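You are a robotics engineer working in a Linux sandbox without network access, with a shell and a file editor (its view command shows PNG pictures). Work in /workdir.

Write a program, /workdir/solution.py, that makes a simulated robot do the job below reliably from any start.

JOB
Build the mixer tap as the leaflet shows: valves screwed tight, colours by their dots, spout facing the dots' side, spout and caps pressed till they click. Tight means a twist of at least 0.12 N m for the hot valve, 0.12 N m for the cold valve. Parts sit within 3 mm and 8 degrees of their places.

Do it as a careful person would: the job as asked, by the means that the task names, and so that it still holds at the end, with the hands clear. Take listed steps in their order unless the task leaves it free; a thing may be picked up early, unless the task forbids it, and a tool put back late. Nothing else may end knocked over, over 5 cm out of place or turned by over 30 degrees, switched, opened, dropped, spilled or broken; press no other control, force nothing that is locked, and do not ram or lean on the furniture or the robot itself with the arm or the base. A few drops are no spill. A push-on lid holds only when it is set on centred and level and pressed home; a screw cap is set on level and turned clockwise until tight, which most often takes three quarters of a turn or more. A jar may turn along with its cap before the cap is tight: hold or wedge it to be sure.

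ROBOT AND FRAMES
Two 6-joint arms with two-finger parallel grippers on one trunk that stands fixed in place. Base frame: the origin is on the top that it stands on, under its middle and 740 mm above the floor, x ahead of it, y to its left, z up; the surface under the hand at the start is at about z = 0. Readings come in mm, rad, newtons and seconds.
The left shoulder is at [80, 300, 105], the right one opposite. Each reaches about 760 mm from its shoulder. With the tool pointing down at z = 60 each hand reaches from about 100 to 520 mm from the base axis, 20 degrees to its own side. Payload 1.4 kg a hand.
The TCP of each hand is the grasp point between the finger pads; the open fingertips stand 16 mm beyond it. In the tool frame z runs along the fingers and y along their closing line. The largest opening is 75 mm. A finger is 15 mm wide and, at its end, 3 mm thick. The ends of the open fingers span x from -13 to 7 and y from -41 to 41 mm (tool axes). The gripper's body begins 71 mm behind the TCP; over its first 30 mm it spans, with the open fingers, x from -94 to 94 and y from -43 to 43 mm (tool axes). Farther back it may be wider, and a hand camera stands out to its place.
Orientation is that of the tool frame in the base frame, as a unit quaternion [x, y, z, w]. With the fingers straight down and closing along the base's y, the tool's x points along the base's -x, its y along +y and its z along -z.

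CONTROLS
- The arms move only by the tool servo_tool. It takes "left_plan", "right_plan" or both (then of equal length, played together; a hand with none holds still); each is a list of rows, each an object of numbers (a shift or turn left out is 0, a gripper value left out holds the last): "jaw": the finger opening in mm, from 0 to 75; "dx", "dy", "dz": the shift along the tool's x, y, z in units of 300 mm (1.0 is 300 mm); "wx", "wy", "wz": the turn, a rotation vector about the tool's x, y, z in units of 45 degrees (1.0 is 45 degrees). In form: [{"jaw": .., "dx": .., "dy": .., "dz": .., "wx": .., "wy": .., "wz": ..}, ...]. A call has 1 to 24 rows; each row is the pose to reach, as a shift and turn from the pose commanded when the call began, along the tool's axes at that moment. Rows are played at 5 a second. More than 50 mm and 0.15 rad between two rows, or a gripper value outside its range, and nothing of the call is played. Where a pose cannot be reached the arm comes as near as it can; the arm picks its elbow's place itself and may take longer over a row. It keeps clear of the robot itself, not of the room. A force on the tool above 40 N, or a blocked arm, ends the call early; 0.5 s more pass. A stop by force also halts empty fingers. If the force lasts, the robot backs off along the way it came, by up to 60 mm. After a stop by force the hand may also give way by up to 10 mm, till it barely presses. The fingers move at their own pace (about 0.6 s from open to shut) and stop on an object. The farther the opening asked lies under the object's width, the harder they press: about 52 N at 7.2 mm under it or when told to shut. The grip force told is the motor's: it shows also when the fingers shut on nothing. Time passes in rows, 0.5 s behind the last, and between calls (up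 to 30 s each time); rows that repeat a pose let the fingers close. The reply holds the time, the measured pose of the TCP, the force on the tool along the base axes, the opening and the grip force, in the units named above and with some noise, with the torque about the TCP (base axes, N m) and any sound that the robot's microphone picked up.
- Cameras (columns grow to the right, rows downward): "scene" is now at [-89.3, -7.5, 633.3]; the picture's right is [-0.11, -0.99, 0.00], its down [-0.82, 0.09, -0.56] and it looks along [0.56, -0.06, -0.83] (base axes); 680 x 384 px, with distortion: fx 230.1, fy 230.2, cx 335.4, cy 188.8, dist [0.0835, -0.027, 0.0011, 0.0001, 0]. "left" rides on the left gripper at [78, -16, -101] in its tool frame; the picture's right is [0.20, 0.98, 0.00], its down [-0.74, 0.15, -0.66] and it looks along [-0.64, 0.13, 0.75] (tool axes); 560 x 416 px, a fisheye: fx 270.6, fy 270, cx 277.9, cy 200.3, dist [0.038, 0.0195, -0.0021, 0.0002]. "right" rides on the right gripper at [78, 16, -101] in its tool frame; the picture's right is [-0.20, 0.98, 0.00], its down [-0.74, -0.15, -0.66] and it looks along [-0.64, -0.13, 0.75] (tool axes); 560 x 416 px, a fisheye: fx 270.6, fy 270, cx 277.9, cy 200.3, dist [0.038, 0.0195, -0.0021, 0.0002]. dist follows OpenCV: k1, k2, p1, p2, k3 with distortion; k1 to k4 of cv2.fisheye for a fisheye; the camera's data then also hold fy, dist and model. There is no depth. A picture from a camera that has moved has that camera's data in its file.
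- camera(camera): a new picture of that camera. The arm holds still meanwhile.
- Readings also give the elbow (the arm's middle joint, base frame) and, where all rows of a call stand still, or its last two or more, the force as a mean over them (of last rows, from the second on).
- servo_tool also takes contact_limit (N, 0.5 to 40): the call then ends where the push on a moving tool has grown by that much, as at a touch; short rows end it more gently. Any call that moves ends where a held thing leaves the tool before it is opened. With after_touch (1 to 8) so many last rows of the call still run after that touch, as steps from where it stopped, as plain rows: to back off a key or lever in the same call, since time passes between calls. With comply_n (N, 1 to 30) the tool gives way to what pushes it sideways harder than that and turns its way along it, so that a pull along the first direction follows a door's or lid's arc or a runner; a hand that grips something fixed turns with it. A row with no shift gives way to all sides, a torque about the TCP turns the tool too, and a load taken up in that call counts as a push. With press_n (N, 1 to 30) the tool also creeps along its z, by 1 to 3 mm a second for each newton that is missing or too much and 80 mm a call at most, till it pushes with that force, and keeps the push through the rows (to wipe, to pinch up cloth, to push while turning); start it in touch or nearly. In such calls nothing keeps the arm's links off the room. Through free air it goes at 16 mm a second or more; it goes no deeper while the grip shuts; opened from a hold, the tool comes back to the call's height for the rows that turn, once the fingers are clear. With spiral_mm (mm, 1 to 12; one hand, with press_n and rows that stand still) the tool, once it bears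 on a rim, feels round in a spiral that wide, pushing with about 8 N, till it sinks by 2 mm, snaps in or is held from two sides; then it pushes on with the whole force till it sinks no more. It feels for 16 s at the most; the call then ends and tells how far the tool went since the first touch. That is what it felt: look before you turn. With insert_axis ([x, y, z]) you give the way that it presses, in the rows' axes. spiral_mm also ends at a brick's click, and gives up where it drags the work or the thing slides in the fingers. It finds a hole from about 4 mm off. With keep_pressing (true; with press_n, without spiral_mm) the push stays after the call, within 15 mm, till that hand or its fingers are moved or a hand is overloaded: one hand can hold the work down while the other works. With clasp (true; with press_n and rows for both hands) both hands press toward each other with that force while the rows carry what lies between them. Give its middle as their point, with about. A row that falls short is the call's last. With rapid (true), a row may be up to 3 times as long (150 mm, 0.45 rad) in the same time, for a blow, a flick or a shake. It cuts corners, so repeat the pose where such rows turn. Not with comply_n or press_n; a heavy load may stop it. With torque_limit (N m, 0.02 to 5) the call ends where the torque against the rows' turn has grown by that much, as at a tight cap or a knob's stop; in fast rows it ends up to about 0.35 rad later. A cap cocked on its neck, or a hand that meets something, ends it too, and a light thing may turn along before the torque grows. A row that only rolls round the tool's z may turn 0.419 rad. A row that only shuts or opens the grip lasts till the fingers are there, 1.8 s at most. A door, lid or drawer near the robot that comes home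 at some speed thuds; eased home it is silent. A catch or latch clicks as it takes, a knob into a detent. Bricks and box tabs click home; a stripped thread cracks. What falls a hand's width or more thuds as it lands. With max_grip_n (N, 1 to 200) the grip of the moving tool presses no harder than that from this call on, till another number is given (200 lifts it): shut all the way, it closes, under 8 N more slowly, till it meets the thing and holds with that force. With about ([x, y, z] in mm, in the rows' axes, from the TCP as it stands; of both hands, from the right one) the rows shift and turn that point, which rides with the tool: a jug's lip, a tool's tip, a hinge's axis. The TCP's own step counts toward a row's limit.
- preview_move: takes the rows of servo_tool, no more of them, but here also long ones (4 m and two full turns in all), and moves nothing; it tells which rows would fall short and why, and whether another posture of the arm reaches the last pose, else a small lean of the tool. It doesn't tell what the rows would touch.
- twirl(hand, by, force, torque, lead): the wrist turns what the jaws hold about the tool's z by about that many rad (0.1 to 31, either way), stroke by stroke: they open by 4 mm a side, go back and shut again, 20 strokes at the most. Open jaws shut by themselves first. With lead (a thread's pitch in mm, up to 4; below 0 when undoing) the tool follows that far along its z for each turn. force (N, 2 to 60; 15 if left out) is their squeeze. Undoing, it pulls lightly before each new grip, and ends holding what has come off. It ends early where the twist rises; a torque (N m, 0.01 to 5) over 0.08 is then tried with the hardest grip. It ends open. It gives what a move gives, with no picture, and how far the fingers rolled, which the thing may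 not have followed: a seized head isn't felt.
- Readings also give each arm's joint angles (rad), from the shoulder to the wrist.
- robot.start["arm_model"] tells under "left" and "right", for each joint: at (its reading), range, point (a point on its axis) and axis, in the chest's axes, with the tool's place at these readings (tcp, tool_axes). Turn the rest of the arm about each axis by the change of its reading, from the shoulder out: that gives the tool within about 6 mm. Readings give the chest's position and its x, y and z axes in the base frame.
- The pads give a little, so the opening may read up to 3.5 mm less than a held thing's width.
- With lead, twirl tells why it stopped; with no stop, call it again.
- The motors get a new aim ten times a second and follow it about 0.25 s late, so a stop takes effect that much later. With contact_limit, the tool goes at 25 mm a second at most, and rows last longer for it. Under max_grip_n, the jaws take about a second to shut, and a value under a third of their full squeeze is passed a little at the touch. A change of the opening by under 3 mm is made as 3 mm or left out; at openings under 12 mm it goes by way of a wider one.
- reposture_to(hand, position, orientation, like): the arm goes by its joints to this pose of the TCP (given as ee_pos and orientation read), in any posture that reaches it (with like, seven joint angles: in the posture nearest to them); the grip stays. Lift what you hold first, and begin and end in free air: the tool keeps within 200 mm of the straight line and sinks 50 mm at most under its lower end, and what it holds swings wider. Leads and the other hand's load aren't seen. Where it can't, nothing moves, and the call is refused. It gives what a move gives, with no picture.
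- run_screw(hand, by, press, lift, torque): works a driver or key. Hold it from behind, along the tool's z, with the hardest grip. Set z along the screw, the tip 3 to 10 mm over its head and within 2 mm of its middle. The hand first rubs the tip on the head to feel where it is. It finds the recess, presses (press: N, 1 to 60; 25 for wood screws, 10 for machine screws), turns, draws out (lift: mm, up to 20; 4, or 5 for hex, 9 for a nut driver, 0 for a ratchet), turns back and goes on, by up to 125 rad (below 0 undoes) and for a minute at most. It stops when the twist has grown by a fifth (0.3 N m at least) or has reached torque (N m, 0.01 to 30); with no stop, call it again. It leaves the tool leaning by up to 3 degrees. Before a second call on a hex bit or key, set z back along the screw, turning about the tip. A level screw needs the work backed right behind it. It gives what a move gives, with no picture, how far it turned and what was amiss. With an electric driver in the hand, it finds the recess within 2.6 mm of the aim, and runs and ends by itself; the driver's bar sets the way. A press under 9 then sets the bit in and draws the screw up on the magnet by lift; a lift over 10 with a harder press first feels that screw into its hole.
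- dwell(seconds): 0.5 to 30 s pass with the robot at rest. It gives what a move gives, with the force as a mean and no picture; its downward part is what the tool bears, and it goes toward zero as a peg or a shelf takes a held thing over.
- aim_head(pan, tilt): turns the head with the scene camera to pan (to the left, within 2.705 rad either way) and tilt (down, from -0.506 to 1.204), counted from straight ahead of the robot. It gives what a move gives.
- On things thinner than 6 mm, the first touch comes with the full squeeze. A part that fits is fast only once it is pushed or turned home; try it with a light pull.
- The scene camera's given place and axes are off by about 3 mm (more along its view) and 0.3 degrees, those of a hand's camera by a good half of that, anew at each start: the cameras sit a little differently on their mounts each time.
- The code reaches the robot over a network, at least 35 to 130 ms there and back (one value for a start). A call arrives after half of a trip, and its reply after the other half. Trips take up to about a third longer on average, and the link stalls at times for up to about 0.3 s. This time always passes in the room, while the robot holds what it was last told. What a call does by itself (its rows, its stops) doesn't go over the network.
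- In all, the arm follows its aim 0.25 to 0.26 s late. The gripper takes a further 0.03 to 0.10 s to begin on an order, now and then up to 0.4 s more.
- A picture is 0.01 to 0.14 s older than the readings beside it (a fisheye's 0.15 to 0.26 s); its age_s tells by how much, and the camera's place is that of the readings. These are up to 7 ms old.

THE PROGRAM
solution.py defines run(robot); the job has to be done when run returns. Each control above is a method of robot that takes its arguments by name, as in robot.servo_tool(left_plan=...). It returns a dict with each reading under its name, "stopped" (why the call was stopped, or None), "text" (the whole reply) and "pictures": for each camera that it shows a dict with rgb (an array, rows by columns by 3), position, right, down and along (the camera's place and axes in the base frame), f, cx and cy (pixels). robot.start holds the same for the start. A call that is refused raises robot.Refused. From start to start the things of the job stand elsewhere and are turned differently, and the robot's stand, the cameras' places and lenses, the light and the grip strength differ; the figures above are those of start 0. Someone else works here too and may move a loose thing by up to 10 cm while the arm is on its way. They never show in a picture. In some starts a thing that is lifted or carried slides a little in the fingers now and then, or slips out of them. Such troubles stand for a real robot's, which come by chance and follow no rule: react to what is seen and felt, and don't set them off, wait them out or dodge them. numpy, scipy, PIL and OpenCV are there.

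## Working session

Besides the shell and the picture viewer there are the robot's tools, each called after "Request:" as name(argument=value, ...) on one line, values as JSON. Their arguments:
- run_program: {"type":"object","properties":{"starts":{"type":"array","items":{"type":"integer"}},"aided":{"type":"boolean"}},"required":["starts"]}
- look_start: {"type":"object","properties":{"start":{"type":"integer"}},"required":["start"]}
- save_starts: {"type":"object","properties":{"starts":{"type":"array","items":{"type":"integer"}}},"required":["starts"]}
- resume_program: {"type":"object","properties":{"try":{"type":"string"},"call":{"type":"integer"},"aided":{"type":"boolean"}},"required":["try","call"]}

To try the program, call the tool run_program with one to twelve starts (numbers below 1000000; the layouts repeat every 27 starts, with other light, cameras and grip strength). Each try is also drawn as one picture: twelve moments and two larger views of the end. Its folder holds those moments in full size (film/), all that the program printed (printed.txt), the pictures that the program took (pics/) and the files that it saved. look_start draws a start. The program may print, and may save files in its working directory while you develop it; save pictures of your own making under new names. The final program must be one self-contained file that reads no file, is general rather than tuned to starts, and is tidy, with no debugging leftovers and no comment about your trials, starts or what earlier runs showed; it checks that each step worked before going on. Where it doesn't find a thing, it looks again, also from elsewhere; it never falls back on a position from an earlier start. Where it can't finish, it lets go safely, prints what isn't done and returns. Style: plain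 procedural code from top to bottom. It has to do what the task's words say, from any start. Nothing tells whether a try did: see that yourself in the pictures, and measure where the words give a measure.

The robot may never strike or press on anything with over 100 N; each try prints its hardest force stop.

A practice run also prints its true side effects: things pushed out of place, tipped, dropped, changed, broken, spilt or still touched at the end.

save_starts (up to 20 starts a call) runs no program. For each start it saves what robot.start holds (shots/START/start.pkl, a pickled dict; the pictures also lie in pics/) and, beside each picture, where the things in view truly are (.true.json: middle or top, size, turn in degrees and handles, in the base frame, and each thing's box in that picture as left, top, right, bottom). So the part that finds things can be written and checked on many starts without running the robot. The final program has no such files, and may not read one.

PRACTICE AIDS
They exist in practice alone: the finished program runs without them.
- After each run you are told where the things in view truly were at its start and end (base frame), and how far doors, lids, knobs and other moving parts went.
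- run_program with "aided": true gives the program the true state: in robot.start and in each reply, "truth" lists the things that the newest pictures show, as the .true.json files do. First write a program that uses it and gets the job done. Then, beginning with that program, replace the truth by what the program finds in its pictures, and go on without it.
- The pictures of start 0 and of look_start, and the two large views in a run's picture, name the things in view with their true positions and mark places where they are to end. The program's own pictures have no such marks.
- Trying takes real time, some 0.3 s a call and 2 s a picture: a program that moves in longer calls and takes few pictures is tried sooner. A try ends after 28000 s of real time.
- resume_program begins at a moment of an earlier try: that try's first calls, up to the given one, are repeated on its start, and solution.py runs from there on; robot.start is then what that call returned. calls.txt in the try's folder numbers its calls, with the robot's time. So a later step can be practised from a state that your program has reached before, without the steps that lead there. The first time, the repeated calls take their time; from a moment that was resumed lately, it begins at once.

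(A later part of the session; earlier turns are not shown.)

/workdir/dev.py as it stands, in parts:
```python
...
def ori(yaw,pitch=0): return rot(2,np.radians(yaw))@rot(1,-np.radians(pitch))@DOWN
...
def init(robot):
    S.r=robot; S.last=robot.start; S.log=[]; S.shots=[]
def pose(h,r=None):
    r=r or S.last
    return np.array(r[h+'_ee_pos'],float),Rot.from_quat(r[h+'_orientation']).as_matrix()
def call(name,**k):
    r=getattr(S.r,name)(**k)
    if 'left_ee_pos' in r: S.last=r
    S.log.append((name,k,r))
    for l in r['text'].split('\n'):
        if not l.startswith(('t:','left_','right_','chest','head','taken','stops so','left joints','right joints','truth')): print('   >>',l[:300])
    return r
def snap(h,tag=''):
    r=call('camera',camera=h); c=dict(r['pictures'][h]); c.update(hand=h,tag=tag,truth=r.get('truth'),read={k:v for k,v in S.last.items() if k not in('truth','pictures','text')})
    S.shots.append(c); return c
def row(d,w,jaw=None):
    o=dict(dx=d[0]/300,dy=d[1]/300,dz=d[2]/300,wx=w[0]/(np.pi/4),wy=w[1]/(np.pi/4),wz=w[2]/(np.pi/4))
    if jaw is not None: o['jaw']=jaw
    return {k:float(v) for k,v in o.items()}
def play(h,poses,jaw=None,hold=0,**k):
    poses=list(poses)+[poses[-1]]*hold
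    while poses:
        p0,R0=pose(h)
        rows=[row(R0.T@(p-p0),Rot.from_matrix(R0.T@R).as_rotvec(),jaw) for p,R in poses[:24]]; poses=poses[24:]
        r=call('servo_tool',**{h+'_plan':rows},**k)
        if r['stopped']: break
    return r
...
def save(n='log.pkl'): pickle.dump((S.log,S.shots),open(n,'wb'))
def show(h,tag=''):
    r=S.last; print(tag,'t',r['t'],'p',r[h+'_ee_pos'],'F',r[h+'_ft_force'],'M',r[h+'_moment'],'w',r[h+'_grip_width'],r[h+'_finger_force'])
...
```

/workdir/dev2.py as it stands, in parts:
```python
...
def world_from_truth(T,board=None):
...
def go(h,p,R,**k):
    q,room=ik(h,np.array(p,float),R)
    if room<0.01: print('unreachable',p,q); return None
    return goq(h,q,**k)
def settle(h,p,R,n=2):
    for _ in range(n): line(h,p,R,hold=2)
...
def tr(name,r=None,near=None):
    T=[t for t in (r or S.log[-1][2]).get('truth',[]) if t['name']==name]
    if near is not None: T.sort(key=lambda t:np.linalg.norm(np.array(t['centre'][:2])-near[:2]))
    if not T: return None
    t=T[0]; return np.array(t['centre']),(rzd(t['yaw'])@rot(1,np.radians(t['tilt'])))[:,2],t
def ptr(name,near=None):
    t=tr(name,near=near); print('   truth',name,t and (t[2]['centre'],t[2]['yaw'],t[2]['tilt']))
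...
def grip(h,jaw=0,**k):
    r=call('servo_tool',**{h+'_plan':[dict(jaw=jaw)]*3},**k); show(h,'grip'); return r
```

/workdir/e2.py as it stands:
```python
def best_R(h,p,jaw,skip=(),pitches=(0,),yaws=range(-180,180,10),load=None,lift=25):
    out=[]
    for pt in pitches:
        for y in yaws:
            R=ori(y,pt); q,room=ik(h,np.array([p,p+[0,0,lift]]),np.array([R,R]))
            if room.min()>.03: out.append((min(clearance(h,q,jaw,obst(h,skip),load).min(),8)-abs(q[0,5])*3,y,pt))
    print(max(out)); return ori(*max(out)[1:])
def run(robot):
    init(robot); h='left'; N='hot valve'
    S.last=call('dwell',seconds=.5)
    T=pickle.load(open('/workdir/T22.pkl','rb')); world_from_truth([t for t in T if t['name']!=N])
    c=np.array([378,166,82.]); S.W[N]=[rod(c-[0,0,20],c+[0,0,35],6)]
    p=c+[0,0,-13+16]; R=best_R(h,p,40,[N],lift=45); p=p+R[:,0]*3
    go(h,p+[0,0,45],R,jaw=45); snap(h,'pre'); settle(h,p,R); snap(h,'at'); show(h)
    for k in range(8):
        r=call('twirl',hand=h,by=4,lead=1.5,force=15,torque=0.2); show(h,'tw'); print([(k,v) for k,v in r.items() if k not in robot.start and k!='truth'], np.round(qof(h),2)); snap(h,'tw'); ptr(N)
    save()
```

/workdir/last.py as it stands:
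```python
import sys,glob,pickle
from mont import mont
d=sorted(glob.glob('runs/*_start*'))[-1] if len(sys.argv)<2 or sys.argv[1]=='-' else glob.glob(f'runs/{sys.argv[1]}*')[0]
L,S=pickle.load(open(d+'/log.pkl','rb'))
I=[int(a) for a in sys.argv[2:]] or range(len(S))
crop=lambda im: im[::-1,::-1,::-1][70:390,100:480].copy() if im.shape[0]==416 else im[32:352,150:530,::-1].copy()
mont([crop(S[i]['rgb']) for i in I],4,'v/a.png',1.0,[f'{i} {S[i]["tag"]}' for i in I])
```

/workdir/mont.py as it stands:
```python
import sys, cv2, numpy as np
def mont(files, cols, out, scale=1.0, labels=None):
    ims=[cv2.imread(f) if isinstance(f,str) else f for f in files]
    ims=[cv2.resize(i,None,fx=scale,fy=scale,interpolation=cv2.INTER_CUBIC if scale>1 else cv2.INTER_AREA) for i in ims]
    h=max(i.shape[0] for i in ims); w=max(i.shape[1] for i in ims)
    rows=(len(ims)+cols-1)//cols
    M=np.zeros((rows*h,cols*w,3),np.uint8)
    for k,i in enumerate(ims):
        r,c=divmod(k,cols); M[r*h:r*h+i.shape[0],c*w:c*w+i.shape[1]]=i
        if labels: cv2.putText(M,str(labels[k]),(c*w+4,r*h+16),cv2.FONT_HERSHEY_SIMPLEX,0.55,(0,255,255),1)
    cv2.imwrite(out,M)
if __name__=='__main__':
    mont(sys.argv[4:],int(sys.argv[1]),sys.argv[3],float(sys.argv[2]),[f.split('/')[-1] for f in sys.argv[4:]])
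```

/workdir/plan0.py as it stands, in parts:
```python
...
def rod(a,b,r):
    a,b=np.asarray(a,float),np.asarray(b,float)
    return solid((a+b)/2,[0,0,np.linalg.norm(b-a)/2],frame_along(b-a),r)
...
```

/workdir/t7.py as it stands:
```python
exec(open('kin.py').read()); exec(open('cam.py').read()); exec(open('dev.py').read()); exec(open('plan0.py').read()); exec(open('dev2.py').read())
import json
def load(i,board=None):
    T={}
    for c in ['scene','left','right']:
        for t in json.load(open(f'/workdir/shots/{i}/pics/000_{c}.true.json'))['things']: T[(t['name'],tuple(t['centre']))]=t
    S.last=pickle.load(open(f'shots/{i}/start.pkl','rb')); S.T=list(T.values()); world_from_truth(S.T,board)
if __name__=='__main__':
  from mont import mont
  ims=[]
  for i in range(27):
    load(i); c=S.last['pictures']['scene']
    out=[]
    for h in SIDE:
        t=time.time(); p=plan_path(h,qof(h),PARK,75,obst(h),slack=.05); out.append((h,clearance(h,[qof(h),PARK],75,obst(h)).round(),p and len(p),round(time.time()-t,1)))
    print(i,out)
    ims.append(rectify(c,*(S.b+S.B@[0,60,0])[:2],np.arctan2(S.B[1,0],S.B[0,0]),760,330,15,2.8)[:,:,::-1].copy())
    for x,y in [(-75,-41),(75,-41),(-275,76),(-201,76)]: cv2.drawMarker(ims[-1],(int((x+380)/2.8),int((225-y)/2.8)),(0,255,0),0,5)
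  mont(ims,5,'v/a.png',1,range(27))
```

Request:
resume_program(try="008_start22", call=31, aided=true)

```text
start 22: the program ran to its end; ended at 223 s after 22 calls; force stops 0; side effects: mixer hot valve is still touched; picture: runs/009_start22/film.png
truly, at the start (base frame, mm): valve cover middle [639.0, 321.0, 13.0], turned 62.0 degrees; cross handle middle [468.0, 494.0, 9.0], turned -2.0 degrees; valve cover middle [160.0, -34.0, 13.0], turned 105.0 degrees; cross handle middle [354.0, -54.0, 9.0], turned -161.0 degrees; hot valve middle [315.0, 275.0, 11.0], turned 111.0 degrees; index cap middle [69.0, -149.0, 6.0], turned 7.0 degrees; cold valve middle [431.0, 318.0, 11.0], turned 84.0 degrees; index cap middle [611.0, 450.0, 6.0], turned -106.0 degrees; spout middle [260.0, -104.0, 88.0], turned -135.0 degrees; tap leaflet middle [593.0, -114.0, 133.0], turned -131.0 degrees
truly, at the end (base frame, mm): valve cover middle [160.0, -34.0, 13.0], turned 105.0 degrees; cross handle middle [354.0, -54.0, 9.0], turned -161.0 degrees; hot valve middle [378.0, 166.0, 81.0], turned -50.0 degrees; index cap middle [69.0, -149.0, 6.0], turned 7.0 degrees; cold valve middle [431.0, 318.0, 11.0], turned 84.0 degrees; spout middle [260.0, -104.0, 88.0], turned -135.0 degrees; tap leaflet middle [593.0, -114.0, 133.0], turned -131.0 degrees
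h hot valve ([378.0, 166.0, 81.0], 7.0, 0)
   >> fingers rolled: 0.681
   >> strokes: 3
   >> stopped: the arm has no room for the strokes
tw t 108.8 p [375.2, 161.7, 84.2] F [2.4, -1.8, 3.4] M [-0.08, -0.02, 0.04] w 24.1 15.8
[('fingers rolled', 0.681), ('strokes', 3)] [ 0.54  0.26  1.7   1.18  1.56 -1.66]
   truth hot valve ([378.0, 166.0, 81.0], -30.0, 0)
   >> fingers rolled: 0.628
   >> strokes: 3
   >> stopped: the arm has no room for the strokes
tw t 135.3 p [373.7, 160.4, 84.6] F [-0.3, 0.4, 0.1] M [-0.03, -0.02, 0.06] w 23.8 15.3
[('fingers rolled', 0.628), ('strokes', 3)] [ 0.53  0.19  1.78  1.17  1.56 -2.04]
   truth hot valve ([378.0, 166.0, 81.0], -65.0, 0)
   >> fingers rolled: 0.052
   >> strokes: 3
   >> stopped: the arm has no room for the strokes
tw t 169.4 p [369.6, 157.7, 85.1] F [2.6, -0.9, 0.8] M [-0.03, 0.07, 0.06] w 24.1 11.8
[('fingers rolled', 0.052), ('strokes', 3)] [ 0.55  0.18  1.8   1.16  1.57 -2.04]
   truth hot valve ([378.0, 166.0, 81.0], -65.0, 0)
   >> fingers rolled: 0.052
   >> strokes: 3
   >> stopped: the arm has no room for the strokes
tw t 200.5 p [363.9, 154.8, 84.0] F [1.4, -1.3, 2.0] M [-0.07, 0.06, 0.07] w 23.1 9.8
[('fingers rolled', 0.052), ('strokes', 3)] [ 0.57  0.17  1.81  1.16  1.59 -2.04]
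   truth hot valve ([378.0, 166.0, 81.0], -65.0, 0)
   >> fingers rolled: 0.0
   >> strokes: 0
   >> stopped: the grip shut on nothing
tw t 218.8 p [359.8, 148.4, 80.4] F [-0.9, -2.1, 0.4] M [0.01, -0.04, 0.02] w 0.0 39.9
[('left_mean force', [-1.46, -1.13, 0.46]), ('right_mean force', [-0.21, -0.2, 0.28]), ('fingers rolled', 0.0), ('strokes', 0)] [ 0.58  0.17  1.82  1.15  1.57 -2.04]
   truth hot valve ([378.0, 166.0, 81.0], -50.0, 0)
   >> fingers rolled: 0.0
   >> strokes: 0
   >> stopped: the jaws are shut, and hold nothing
tw t 220.9 p [359.8, 148.4, 80.4] F [-0.8, -0.9, 1.0] M [0.03, -0.01, 0.03] w 0.0 40.3
[('left_mean force', [-1.38, -0.93, 0.66]), ('right_mean force', [-0.14, 0.1, -0.02]), ('fingers rolled', 0.0), ('strokes', 0)] [ 0.58  0.17  1.82  1.15  1.57 -2.04]
   truth hot valve ([378.0, 166.0, 81.0], -50.0, 0)
   >> fingers rolled: 0.0
   >> strokes: 0
   >> stopped: the jaws are shut, and hold nothing
tw t 223.1 p [359.8, 148.4, 80.4] F [-0.6, -1.2, 0.4] M [-0.05, -0.02, 0.07] w 0.0 40.7
[('left_mean force', [-1.36, -0.97, 0.89]), ('right_mean force', [-0.08, 0.06, -0.07]), ('fingers rolled', 0.0), ('strokes', 0)] [ 0.58  0.17  1.82  1.15  1.57 -2.04]
   truth hot valve ([378.0, 166.0, 81.0], -50.0, 0)
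```

```bash
cd /workdir; head -20 runs/009_start22/printed.txt; python3 last.py - 0 1 2 3 4 5 6 7
```

```text
(np.float64(7.090794968490016), -20, 0)
 t 43.0 p [374.9, 167.7, 84.1] F [1.6, -1.7, 0.3] M [-0.01, 0.02, -0.02] w 45.1 0.2
   >> fingers rolled: 1.798
   >> strokes: 5
   >> stopped: the arm has no room for the strokes
tw t 82.0 p [375.2, 162.4, 82.8] F [1.8, -2.3, 2.2] M [-0.06, -0.02, 0.04] w 24.1 10.9
[('fingers rolled', 1.798), ('strokes', 5)] [ 0.52  0.2   1.77  1.17  1.56 -2.03]
   truth hot valve ([378.0, 166.0, 81.0], 7.0, 0)
   >> fingers rolled: 0.681
   >> strokes: 3
   >> stopped: the arm has no room for the strokes
tw t 108.8 p [375.2, 161.7, 84.2] F [2.4, -1.8, 3.4] M [-0.08, -0.02, 0.04] w 24.1 15.8
[('fingers rolled', 0.681), ('strokes', 3)] [ 0.54  0.26  1.7   1.18  1.56 -1.66]
   truth hot valve ([378.0, 166.0, 81.0], -30.0, 0)
   >> fingers rolled: 0.628
   >> strokes: 3
   >> stopped: the arm has no room for the strokes
tw t 135.3 p [373.7, 160.4, 84.6] F [-0.3, 0.4, 0.1] M [-0.03, -0.02, 0.06] w 23.8 15.3
[('fingers rolled', 0.628), ('strokes', 3)] [ 0.53  0.19  1.78  1.17  1.56 -2.04]
   truth hot valve ([378.0, 166.0, 81.0], -65.0, 0)
```

View /workdir/v/a.png

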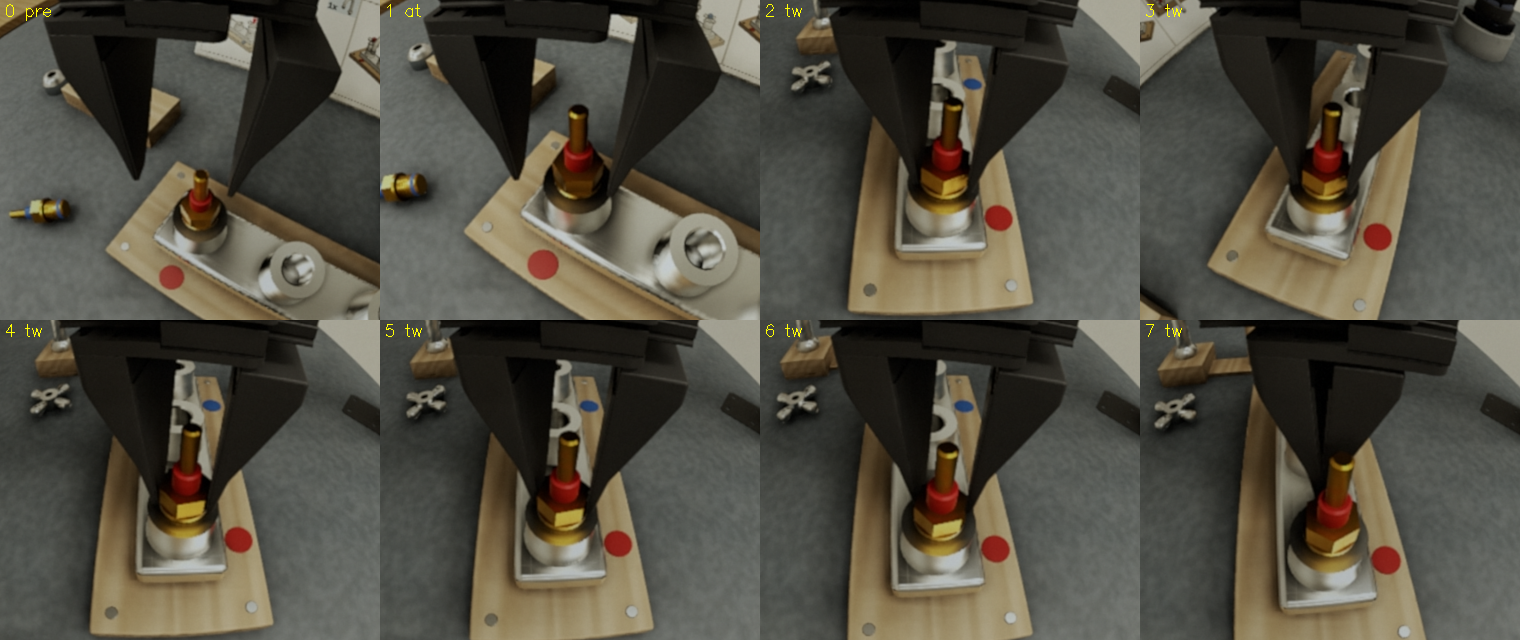

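```bash
cd /workdir
python3 - <<'E'
s=open('e2.py').read()
s=s[:s.index('def run')]+'''def run(robot):
    init(robot); h='left'; N='hot valve'
    S.last=call('dwell',seconds=.5)
    T=pickle.load(open('/workdir/T22.pkl','rb')); world_from_truth([t for t in T if t['name']!=N])
    c=np.array([378,166,82.]); S.W[N]=[rod(c-[0,0,20],c+[0,0,35],6)]
    c0=np.array([378,165,86.]); at=lambda y,dz=0:(c0+[0,0,dz]+ori(y)[:,0]*3,ori(y))
    go(h,*at(30,45),jaw=45); settle(h,*at(30)); snap(h,'at'); show(h)
    for k in range(10):
        grip(h,0,max_grip_n=25)
        for y0 in (30,-10,-50):
            r=play(h,[at(y,-.4*k) for y in np.linspace(y0,y0-40,7)[1:]],hold=2,torque_limit=0.2); show(h,'turn'); print('    err',*[np.round(x,1) for x in (pose(h)[0]-at(y0-40,-.4*k)[0],np.degrees(Rot.from_matrix(pose(h)[1]@at(y0-40)[1].T).as_rotvec()))]); 
            if r['stopped']: break
        snap(h,'tw'); ptr(N)
        if r['stopped']: break
        grip(h,40); play(h,[at(y,-.4*k) for y in np.linspace(-90,30,19)[1:]],hold=2); show(h,'back')
    save()
'''
open('e2.py','w').write(s)
E
cat kin.py cam.py dev.py plan0.py dev2.py e2.py > solution.py
```

```text
(no output)
```

Request:
resume_program(try="008_start22", call=31, aided=true)

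```text
start 22: the program ran to its end; ended at 180 s after 71 calls; force stops 0; side effects: mixer hot valve is still touched; picture: runs/010_start22/film.png
truly, at the start (base frame, mm): valve cover middle [639.0, 321.0, 13.0], turned 62.0 degrees; cross handle middle [468.0, 494.0, 9.0], turned -2.0 degrees; valve cover middle [160.0, -34.0, 13.0], turned 105.0 degrees; cross handle middle [354.0, -54.0, 9.0], turned -161.0 degrees; hot valve middle [315.0, 275.0, 11.0], turned 111.0 degrees; index cap middle [69.0, -149.0, 6.0], turned 7.0 degrees; cold valve middle [431.0, 318.0, 11.0], turned 84.0 degrees; index cap middle [611.0, 450.0, 6.0], turned -106.0 degrees; spout middle [260.0, -104.0, 88.0], turned -135.0 degrees; tap leaflet middle [593.0, -114.0, 133.0], turned -131.0 degrees
truly, at the end (base frame, mm): valve cover middle [639.0, 321.0, 13.0], turned 62.0 degrees; cross handle middle [468.0, 494.0, 9.0], turned -2.0 degrees; valve cover middle [160.0, -34.0, 13.0], turned 105.0 degrees; cross handle middle [354.0, -54.0, 9.0], turned -161.0 degrees; hot valve middle [378.0, 166.0, 77.0], turned 109.0 degrees; index cap middle [69.0, -149.0, 6.0], turned 7.0 degrees; cold valve middle [431.0, 318.0, 11.0], turned 84.0 degrees; spout middle [260.0, -104.0, 88.0], turned -135.0 degrees; tap leaflet middle [593.0, -114.0, 133.0], turned -131.0 degrees
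.3] F [-1.3, 0.4, 0.0] M [-0.2, -0.11, 0.0] w 23.1 22.2
turn t 135.7 p [375.6, 161.4, 82.2] F [-4.0, -1.0, -0.9] M [0.02, -0.19, 0.06] w 22.8 21.4
    err [ 0.6 -4.1 -1.4] [-0.7  0.1  1.1]
turn t 137.8 p [374.0, 163.2, 82.9] F [2.7, -6.8, 0.8] M [0.23, -0.09, 0.04] w 21.0 22.7
    err [-2.1 -4.1 -0.7] [-1.5  0.6 -0.3]
turn t 140.4 p [373.6, 164.2, 83.0] F [-0.4, -7.3, 0.1] M [0.08, -0.18, 0.05] w 21.3 23.6
    err [-4.4 -3.8 -0.6] [-1.1  1.1 -0.3]
   truth hot valve ([378.0, 166.0, 78.0], -3.0, 0)
grip t 141.9 p [376.1, 177.5, 85.7] F [2.2, -0.9, 0.7] M [-0.08, 0.03, 0.03] w 40.2 0.1
back t 146.4 p [375.9, 165.5, 85.0] F [-3.3, 0.4, -1.6] M [-0.02, -0.04, -0.01] w 40.2 0.0
grip t 148.6 p [377.9, 162.2, 84.3] F [-3.4, -0.4, -0.2] M [-0.11, -0.15, 0.05] w 21.3 20.2
turn t 150.8 p [375.8, 161.8, 82.7] F [-1.5, -1.1, 0.8] M [-0.04, -0.06, 0.01] w 21.3 22.1
    err [ 0.8 -3.7 -0.5] [-0.6 -0.3  0.6]
turn t 152.9 p [374.2, 162.6, 81.8] F [-1.5, -3.4, 0.4] M [0.1, -0.19, 0.03] w 21.3 22.3
    err [-1.9 -4.7 -1.4] [-1.5  0.7  0.7]
turn t 155.1 p [373.8, 164.2, 82.7] F [-0.5, -8.3, 1.6] M [0.07, -0.06, 0.06] w 21.3 24.0
    err [-4.2 -3.8 -0.5] [-1.5  1.1 -1. ]
   truth hot valve ([378.0, 166.0, 78.0], -124.0, 0)
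grip t 156.6 p [377.9, 176.9, 85.7] F [0.1, -0.6, 0.1] M [-0.06, -0.01, 0.07] w 40.2 0.1
back t 161.1 p [374.5, 165.9, 82.7] F [0.6, -0.8, 0.5] M [0.05, 0.05, -0.03] w 40.2 0.1
grip t 163.3 p [377.8, 161.5, 82.4] F [-4.3, 0.5, 0.2] M [-0.38, -0.23, 0.08] w 22.8 22.0
turn t 166.0 p [375.5, 162.0, 81.9] F [-4.2, 0.2, 0.5] M [-0.23, -0.11, 0.04] w 21.3 21.0
    err [ 0.5 -3.5 -0.9] [-0.7 -0.1  0.6]
turn t 168.2 p [373.9, 162.8, 81.7] F [5.7, -5.5, 0.5] M [-0.01, 0.17, 0.07] w 21.3 20.2
    err [-2.2 -4.5 -1.1] [-1.4  0.6  0.3]
turn t 170.7 p [374.0, 164.6, 82.1] F [0.6, -7.7, -0.5] M [0.02, -0.12, 0.23] w 21.3 22.3
    err [-4.  -3.4 -0.7] [-1.5  1.1  0.6]
   truth hot valve ([378.0, 166.0, 77.0], 118.0, 0)
grip t 172.2 p [376.8, 179.2, 85.8] F [-0.4, 0.1, -1.2] M [-0.05, 0.01, 0.03] w 40.2 0.2
back t 176.7 p [374.8, 165.3, 83.1] F [3.7, -1.4, 1.2] M [0.07, 0.0, -0.04] w 40.2 0.1
grip t 178.9 p [377.3, 161.4, 83.3] F [4.2, -1.4, 0.7] M [-0.17, 0.04, 0.0] w 21.7 21.7
   >> stopped in row 3 (left hand): the torque grew by the amount asked; the commanded pose is now the measured one
turn t 180.1 p [376.9, 159.9, 82.8] F [2.8, -1.7, 1.8] M [-0.06, 0.07, 0.01] w 21.7 22.7
    err [ 1.9 -5.6  0.4] [-0.7 -0.1 30.3]
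   truth hot valve ([378.0, 166.0, 77.0], 109.0, 0)
```

```bash
cd /workdir; cat $(ls -d runs/*_start* | tail -1)/printed.txt | cut -c1-170 | head -60
```

```text
 t 41.4 p [375.3, 164.2, 85.1] F [-2.7, 0.8, -0.6] M [0.03, 0.03, 0.0] w 45.1 0.1
grip t 43.8 p [377.4, 161.5, 85.6] F [-6.0, 1.5, -0.7] M [-0.17, -0.19, 0.02] w 23.8 22.1
turn t 46.0 p [375.9, 161.7, 84.5] F [-3.9, -0.2, -1.1] M [0.01, -0.11, 0.03] w 23.8 22.0
    err [ 0.9 -3.8 -1.5] [-0.7 -0.2  0.4]
turn t 48.1 p [374.5, 162.7, 84.5] F [2.5, -4.0, 0.2] M [0.04, 0.01, 0.06] w 23.4 22.7
    err [-1.6 -4.6 -1.5] [-1.5  0.7  0.3]
turn t 50.3 p [374.2, 164.1, 85.0] F [0.4, -6.5, 0.9] M [-0.04, -0.06, 0.02] w 23.4 24.0
    err [-3.8 -3.9 -1. ] [-1.7  0.7 -0.5]
   truth hot valve ([378.0, 166.0, 81.0], -11.0, 0)
grip t 51.8 p [377.5, 177.3, 88.5] F [-2.2, 0.2, -1.8] M [-0.05, -0.04, 0.0] w 39.5 0.1
back t 56.3 p [374.7, 165.6, 86.7] F [2.7, -1.8, 0.3] M [-0.03, 0.0, -0.04] w 39.5 0.2
grip t 58.7 p [377.5, 161.7, 87.2] F [-0.7, 0.2, -0.9] M [-0.23, -0.21, -0.01] w 21.3 20.9
turn t 60.9 p [375.7, 162.0, 85.5] F [-1.9, -1.5, -0.6] M [0.04, -0.09, 0.03] w 21.3 21.8
    err [ 0.7 -3.5 -0.1] [-0.6 -0.2  1.1]
turn t 63.0 p [374.1, 162.8, 84.4] F [1.8, -6.2, 4.6] M [0.21, -0.07, 0.05] w 21.3 22.7
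    err [-2.  -4.5 -1.2] [-1.4  0.5  0.3]
turn t 65.2 p [373.8, 164.2, 84.9] F [-0.9, -8.1, 2.8] M [0.12, -0.14, 0.02] w 21.3 23.8
    err [-4.2 -3.8 -0.7] [-1.3  1.1 -0.6]
   truth hot valve ([378.0, 166.0, 81.0], -124.0, 0)
grip t 66.7 p [376.9, 176.7, 86.9] F [0.6, 0.1, 0.3] M [-0.08, 0.02, 0.03] w 40.2 0.2
back t 71.2 p [375.3, 166.7, 85.8] F [-2.3, -0.3, -0.8] M [-0.02, -0.01, -0.01] w 40.2 0.0
grip t 73.4 p [379.6, 162.6, 85.2] F [0.2, -1.2, 0.4] M [-0.12, -0.08, 0.0] w 22.8 21.8
turn t 76.4 p [377.1, 161.0, 84.1] F [-2.5, -1.4, 0.1] M [-0.03, -0.14, 0.07] w 22.8 22.3
    err [ 2.1 -4.5 -1.1] [-1.  -0.4  0.6]
turn t 78.6 p [375.0, 161.7, 84.3] F [-3.3, -4.4, 0.5] M [0.11, -0.27, 0.02] w 21.0 21.0
    err [-1.1 -5.6 -0.9] [-1.4  0.4  0.4]
turn t 80.7 p [373.4, 162.9, 84.2] F [-4.8, -5.7, -0.3] M [-0.09, -0.43, 0.08] w 21.3 22.4
    err [-4.6 -5.1 -1. ] [-1.5  0.9 -0.2]
   truth hot valve ([378.0, 166.0, 80.0], 117.0, 0)
grip t 82.2 p [372.9, 179.4, 87.9] F [0.6, -0.5, 0.4] M [-0.09, -0.01, 0.02] w 40.2 0.1
back t 86.7 p [375.5, 165.6, 84.7] F [3.3, -1.4, 0.6] M [0.04, 0.02, -0.04] w 40.2 0.0
grip t 88.9 p [377.7, 161.8, 85.9] F [1.3, -1.2, -0.4] M [-0.1, 0.0, 0.02] w 21.7 21.0
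turn t 91.1 p [375.4, 161.9, 84.0] F [1.0, -1.0, 1.2] M [-0.04, 0.11, 0.03] w 21.3 21.2
    err [ 0.4 -3.6 -0.8] [-1.1  0.1  0.6]
turn t 93.2 p [374.2, 163.1, 83.3] F [2.2, -7.9, 2.2] M [0.17, -0.23, 0.04] w 21.3 21.1
    err [-1.9 -4.2 -1.5] [-1.   0.5  0.8]
turn t 95.5 p [373.9, 164.2, 84.0] F [-2.5, -5.3, -0.1] M [-0.12, -0.3, 0.03] w 21.3 23.0
    err [-4.1 -3.8 -0.8] [-1.4  1.2 -0.3]
   truth hot valve ([378.0, 166.0, 80.0], -3.0, 0)
grip t 96.9 p [378.6, 177.3, 87.3] F [0.7, -1.0, -0.1] M [-0.06, -0.01, 0.03] w 39.5 0.0
back t 101.5 p [374.1, 165.1, 84.7] F [3.0, -0.6, 0.7] M [-0.01, -0.02, -0.03] w 39.5 0.0
grip t 103.6 p [377.9, 161.6, 84.6] F [-3.5, 0.8, 0.2] M [-0.31, -0.18, -0.03] w 23.1 22.3
turn t 105.8 p [375.5, 162.0, 83.8] F [5.9, -4.4, 4.7] M [0.06, 0.16, -0.05] w 21.3 21.0
    err [ 0.5 -3.5 -0.6] [-1.1 -0.5  0.4]
turn t 108.3 p [374.1, 163.0, 82.8] F [-5.6, -3.0, 0.1] M [0.07, -0.32, 0.05] w 21.3 21.2
    err [-2.  -4.3 -1.6] [-0.9  0.7  0.5]
turn t 110.5 p [373.7, 164.3, 83.7] F [0.4, -6.8, 0.1] M [-0.06, -0.2, 0.0] w 21.3 22.8
    err [-4.3 -3.7 -0.7] [-1.4  1.2 -0.3]
   truth hot valve ([378.0, 166.0, 79.0], -123.0, 0)
grip t 112.0 p [376.5, 177.3, 87.0] F [-0.6, -0.8, -0.6] M [-0.09, -0.01, 0.02] w 39.5 0.2
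back t 116.5 p [374.4, 165.8, 83.4] F [3.1, -1.6, 0.2] M [0.01, 0.01, 0.03] w 39.5 0.2
grip t 118.5 p [378.8, 161.6, 84.1] F [-3.7, 1.1, -0.1] M [-0.36, -0.21, 0.0] w 22.8 22.1
turn t 121.2 p [376.1, 161.9, 83.3] F [0.5, -1.4, -0.3] M [-0.09, 0.04, 0.05] w 21.0 20.8
    err [ 1.1 -3.6 -0.7] [-1.  -0.7  0.4]
turn t 123.4 p [374.5, 162.3, 82.6] F [-2.9, -3.8, -4.0] M [0.04, -0.32, 0.02] w 21.3 21.8
    err [-1.6 -5.  -1.4] [-1.1  0.5  0.8]
turn t 125.5 p [373.7, 163.7, 83.2] F [-0.1, -6.9, 0.0] M [-0.02, -0.29, 0.09] w 21.3 23.0
    err [-4.3 -4.3 -0.8] [-1.4  1.1 -0.5]
   truth hot valve ([378.0, 166.0, 79.0], 117.0, 0)
grip t 127.0 p [375.3, 179.9, 86.7] F [0.3, -1.1, -0.2] M [-0.03, -0.01, 0.01] w 39.5 0.0
```

```bash
cd /workdir
tail -2 runs/010_start22/calls.txt; python3 - <<'E'
s=open('e2.py').read()
s=s[:s.index('def run')]+'''def run(robot):
    init(robot); h='left'; N='hot valve'
    S.last=call('dwell',seconds=.5); R0=pose(h)[1]
    grip(h,0,max_grip_n=50)
    for k in range(30):
        r=call('servo_tool',left_plan=[row([0,0,0],[0,0,np.radians(2 if k<14 else 4)])]*5,about=[-3,0,0])
        print(k,'turned',np.degrees(Rot.from_matrix(R0.T@pose(h)[1]).as_rotvec())[2].round(1),r['left_moment'],r['left_grip_width'],r['left_finger_force'],tr(N) and tr(N)[2]['yaw'])
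    print(r['text'])
    save()
'''
open('e3.py','w').write(s)
E
cat kin.py cam.py dev.py plan0.py dev2.py e3.py > solution.py
```

```text
101 180.1 s servo_tool
102 180.2 s camera
```

Request:
resume_program(try="010_start22", call=102, aided=true)

```text
start 22: the program ran to its end; ended at 230 s after 32 calls; force stops 0; side effects: mixer hot valve is still touched; picture: runs/011_start22/film.png
truly, at the start (base frame, mm): valve cover middle [639.0, 321.0, 13.0], turned 62.0 degrees; cross handle middle [468.0, 494.0, 9.0], turned -2.0 degrees; valve cover middle [160.0, -34.0, 13.0], turned 105.0 degrees; cross handle middle [354.0, -54.0, 9.0], turned -161.0 degrees; hot valve middle [315.0, 275.0, 11.0], turned 111.0 degrees; index cap middle [69.0, -149.0, 6.0], turned 7.0 degrees; cold valve middle [431.0, 318.0, 11.0], turned 84.0 degrees; index cap middle [611.0, 450.0, 6.0], turned -106.0 degrees; spout middle [260.0, -104.0, 88.0], turned -135.0 degrees; tap leaflet middle [593.0, -114.0, 133.0], turned -131.0 degrees
truly, at the end (base frame, mm): valve cover middle [639.0, 321.0, 13.0], turned 62.0 degrees; cross handle middle [468.0, 494.0, 9.0], turned -2.0 degrees; valve cover middle [160.0, -34.0, 13.0], turned 105.0 degrees; cross handle middle [354.0, -54.0, 9.0], turned -161.0 degrees; hot valve middle [378.0, 166.0, 77.0], turned 111.0 degrees; index cap middle [69.0, -149.0, 6.0], turned 7.0 degrees; cold valve middle [431.0, 318.0, 11.0], turned 84.0 degrees; spout middle [260.0, -104.0, 88.0], turned -135.0 degrees; tap leaflet middle [593.0, -114.0, 133.0], turned -131.0 degrees
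 [-0.37, -0.23, 0.47] 21.3 45.6 109.0
1 turned 0.5 [-0.5, -0.13, 0.68] 21.3 45.2 109.0
2 turned 1.4 [-0.36, -0.24, 0.87] 21.7 46.3 109.0
3 turned 3.1 [-0.27, -0.29, 0.87] 21.7 47.6 109.0
4 turned 5.7 [-0.22, -0.21, 0.76] 22.0 49.4 109.0
5 turned 7.8 [-0.13, -0.15, 0.76] 22.4 51.3 109.0
6 turned 9.8 [-0.36, -0.26, 0.77] 22.8 52.8 109.0
7 turned 12.1 [-0.43, -0.19, 0.72] 22.8 54.1 109.0
8 turned 14.2 [-0.32, -0.24, 0.68] 23.1 54.8 109.0
9 turned 16.4 [-0.26, -0.23, 0.69] 23.4 56.4 109.0
10 turned 18.3 [-0.26, -0.09, 0.61] 23.4 56.8 109.0
11 turned 20.6 [-0.22, -0.11, 0.62] 23.4 58.4 109.0
12 turned 22.8 [-0.26, -0.07, 0.57] 23.4 57.9 109.0
13 turned 25.2 [-0.28, -0.02, 0.52] 23.4 57.8 109.0
14 turned 29.7 [-0.37, -0.03, 0.41] 23.4 57.7 109.0
15 turned 33.9 [-0.16, 0.03, 0.28] 23.4 57.6 109.0
16 turned 38.6 [-0.13, -0.05, 0.18] 23.1 55.8 109.0
17 turned 43.5 [-0.03, 0.01, 0.06] 22.8 53.3 109.0
18 turned 47.8 [-0.07, -0.09, -0.04] 22.0 48.8 109.0
19 turned 52.4 [0.07, -0.03, -0.15] 21.3 44.5 110.0
20 turned 55.3 [-0.07, -0.08, 0.06] 21.0 42.6 110.0
21 turned 58.1 [0.0, 0.03, 0.25] 20.6 40.7 109.0
22 turned 60.3 [0.08, -0.13, 0.54] 20.6 42.0 109.0
23 turned 63.4 [0.06, 0.08, 0.68] 21.0 44.4 109.0
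24 turned 67.6 [0.13, -0.02, 0.72] 21.7 46.8 109.0
25 turned 72.1 [0.13, -0.16, 0.64] 22.0 49.2 109.0
26 turned 76.2 [0.1, -0.02, 0.54] 22.4 50.6 109.0
27 turned 80.5 [0.23, -0.19, 0.52] 22.4 51.9 109.0
   >> stopped in row 5 (left hand): the held thing left the tool; the commanded pose is now the measured one
28 turned 87.2 [-0.06, -0.04, -0.02] 0.0 44.4 111.0
29 turned 91.4 [-0.05, -0.01, 0.02] 0.0 44.2 111.0
t: 229.8
left_ee_pos: [379.5, 143.5, 81.0]
left_orientation: [0.581, 0.812, -0.045, 0.034]
left_ft_force: [1.6, -2.2, 0.0]
left_mean force: [2.58, -1.73, 0.18]
left_moment: [-0.05, -0.01, 0.02]
left_grip_width: 0.0
left_finger_force: 44.2
left_joint angles: [0.494, 0.4, 0.0, 1.504, 1.182, 1.473, -0.745]
left_elbow: [168.0, 242.0, 348.1]
right_ee_pos: [230.7, -298.7, 388.9]
right_orientation: [0.0, 0.784, 0.002, 0.62]
right_ft_force: [0.0, -0.2, 0.6]
right_mean force: [-0.22, -0.36, 0.16]
right_moment: [-0.01, 0.01, 0.0]
right_grip_width: 74.9
right_finger_force: 0.0
right_joint angles: [0.023, -0.888, 0.0, 1.677, 1.012, 1.587, 0.007]
right_elbow: [-125.0, -303.9, 272.2]
left joints allow a turn about the tool's z of: [1.222, -2.967]
chest position: [-0.1, -0.0, 105.0]
chest axes: [[1.0, 0.0, 0.0], [0.0, 1.0, 0.0], [0.0, 0.0, 1.0]]
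head pan, tilt: [0.274, 1.035]
```

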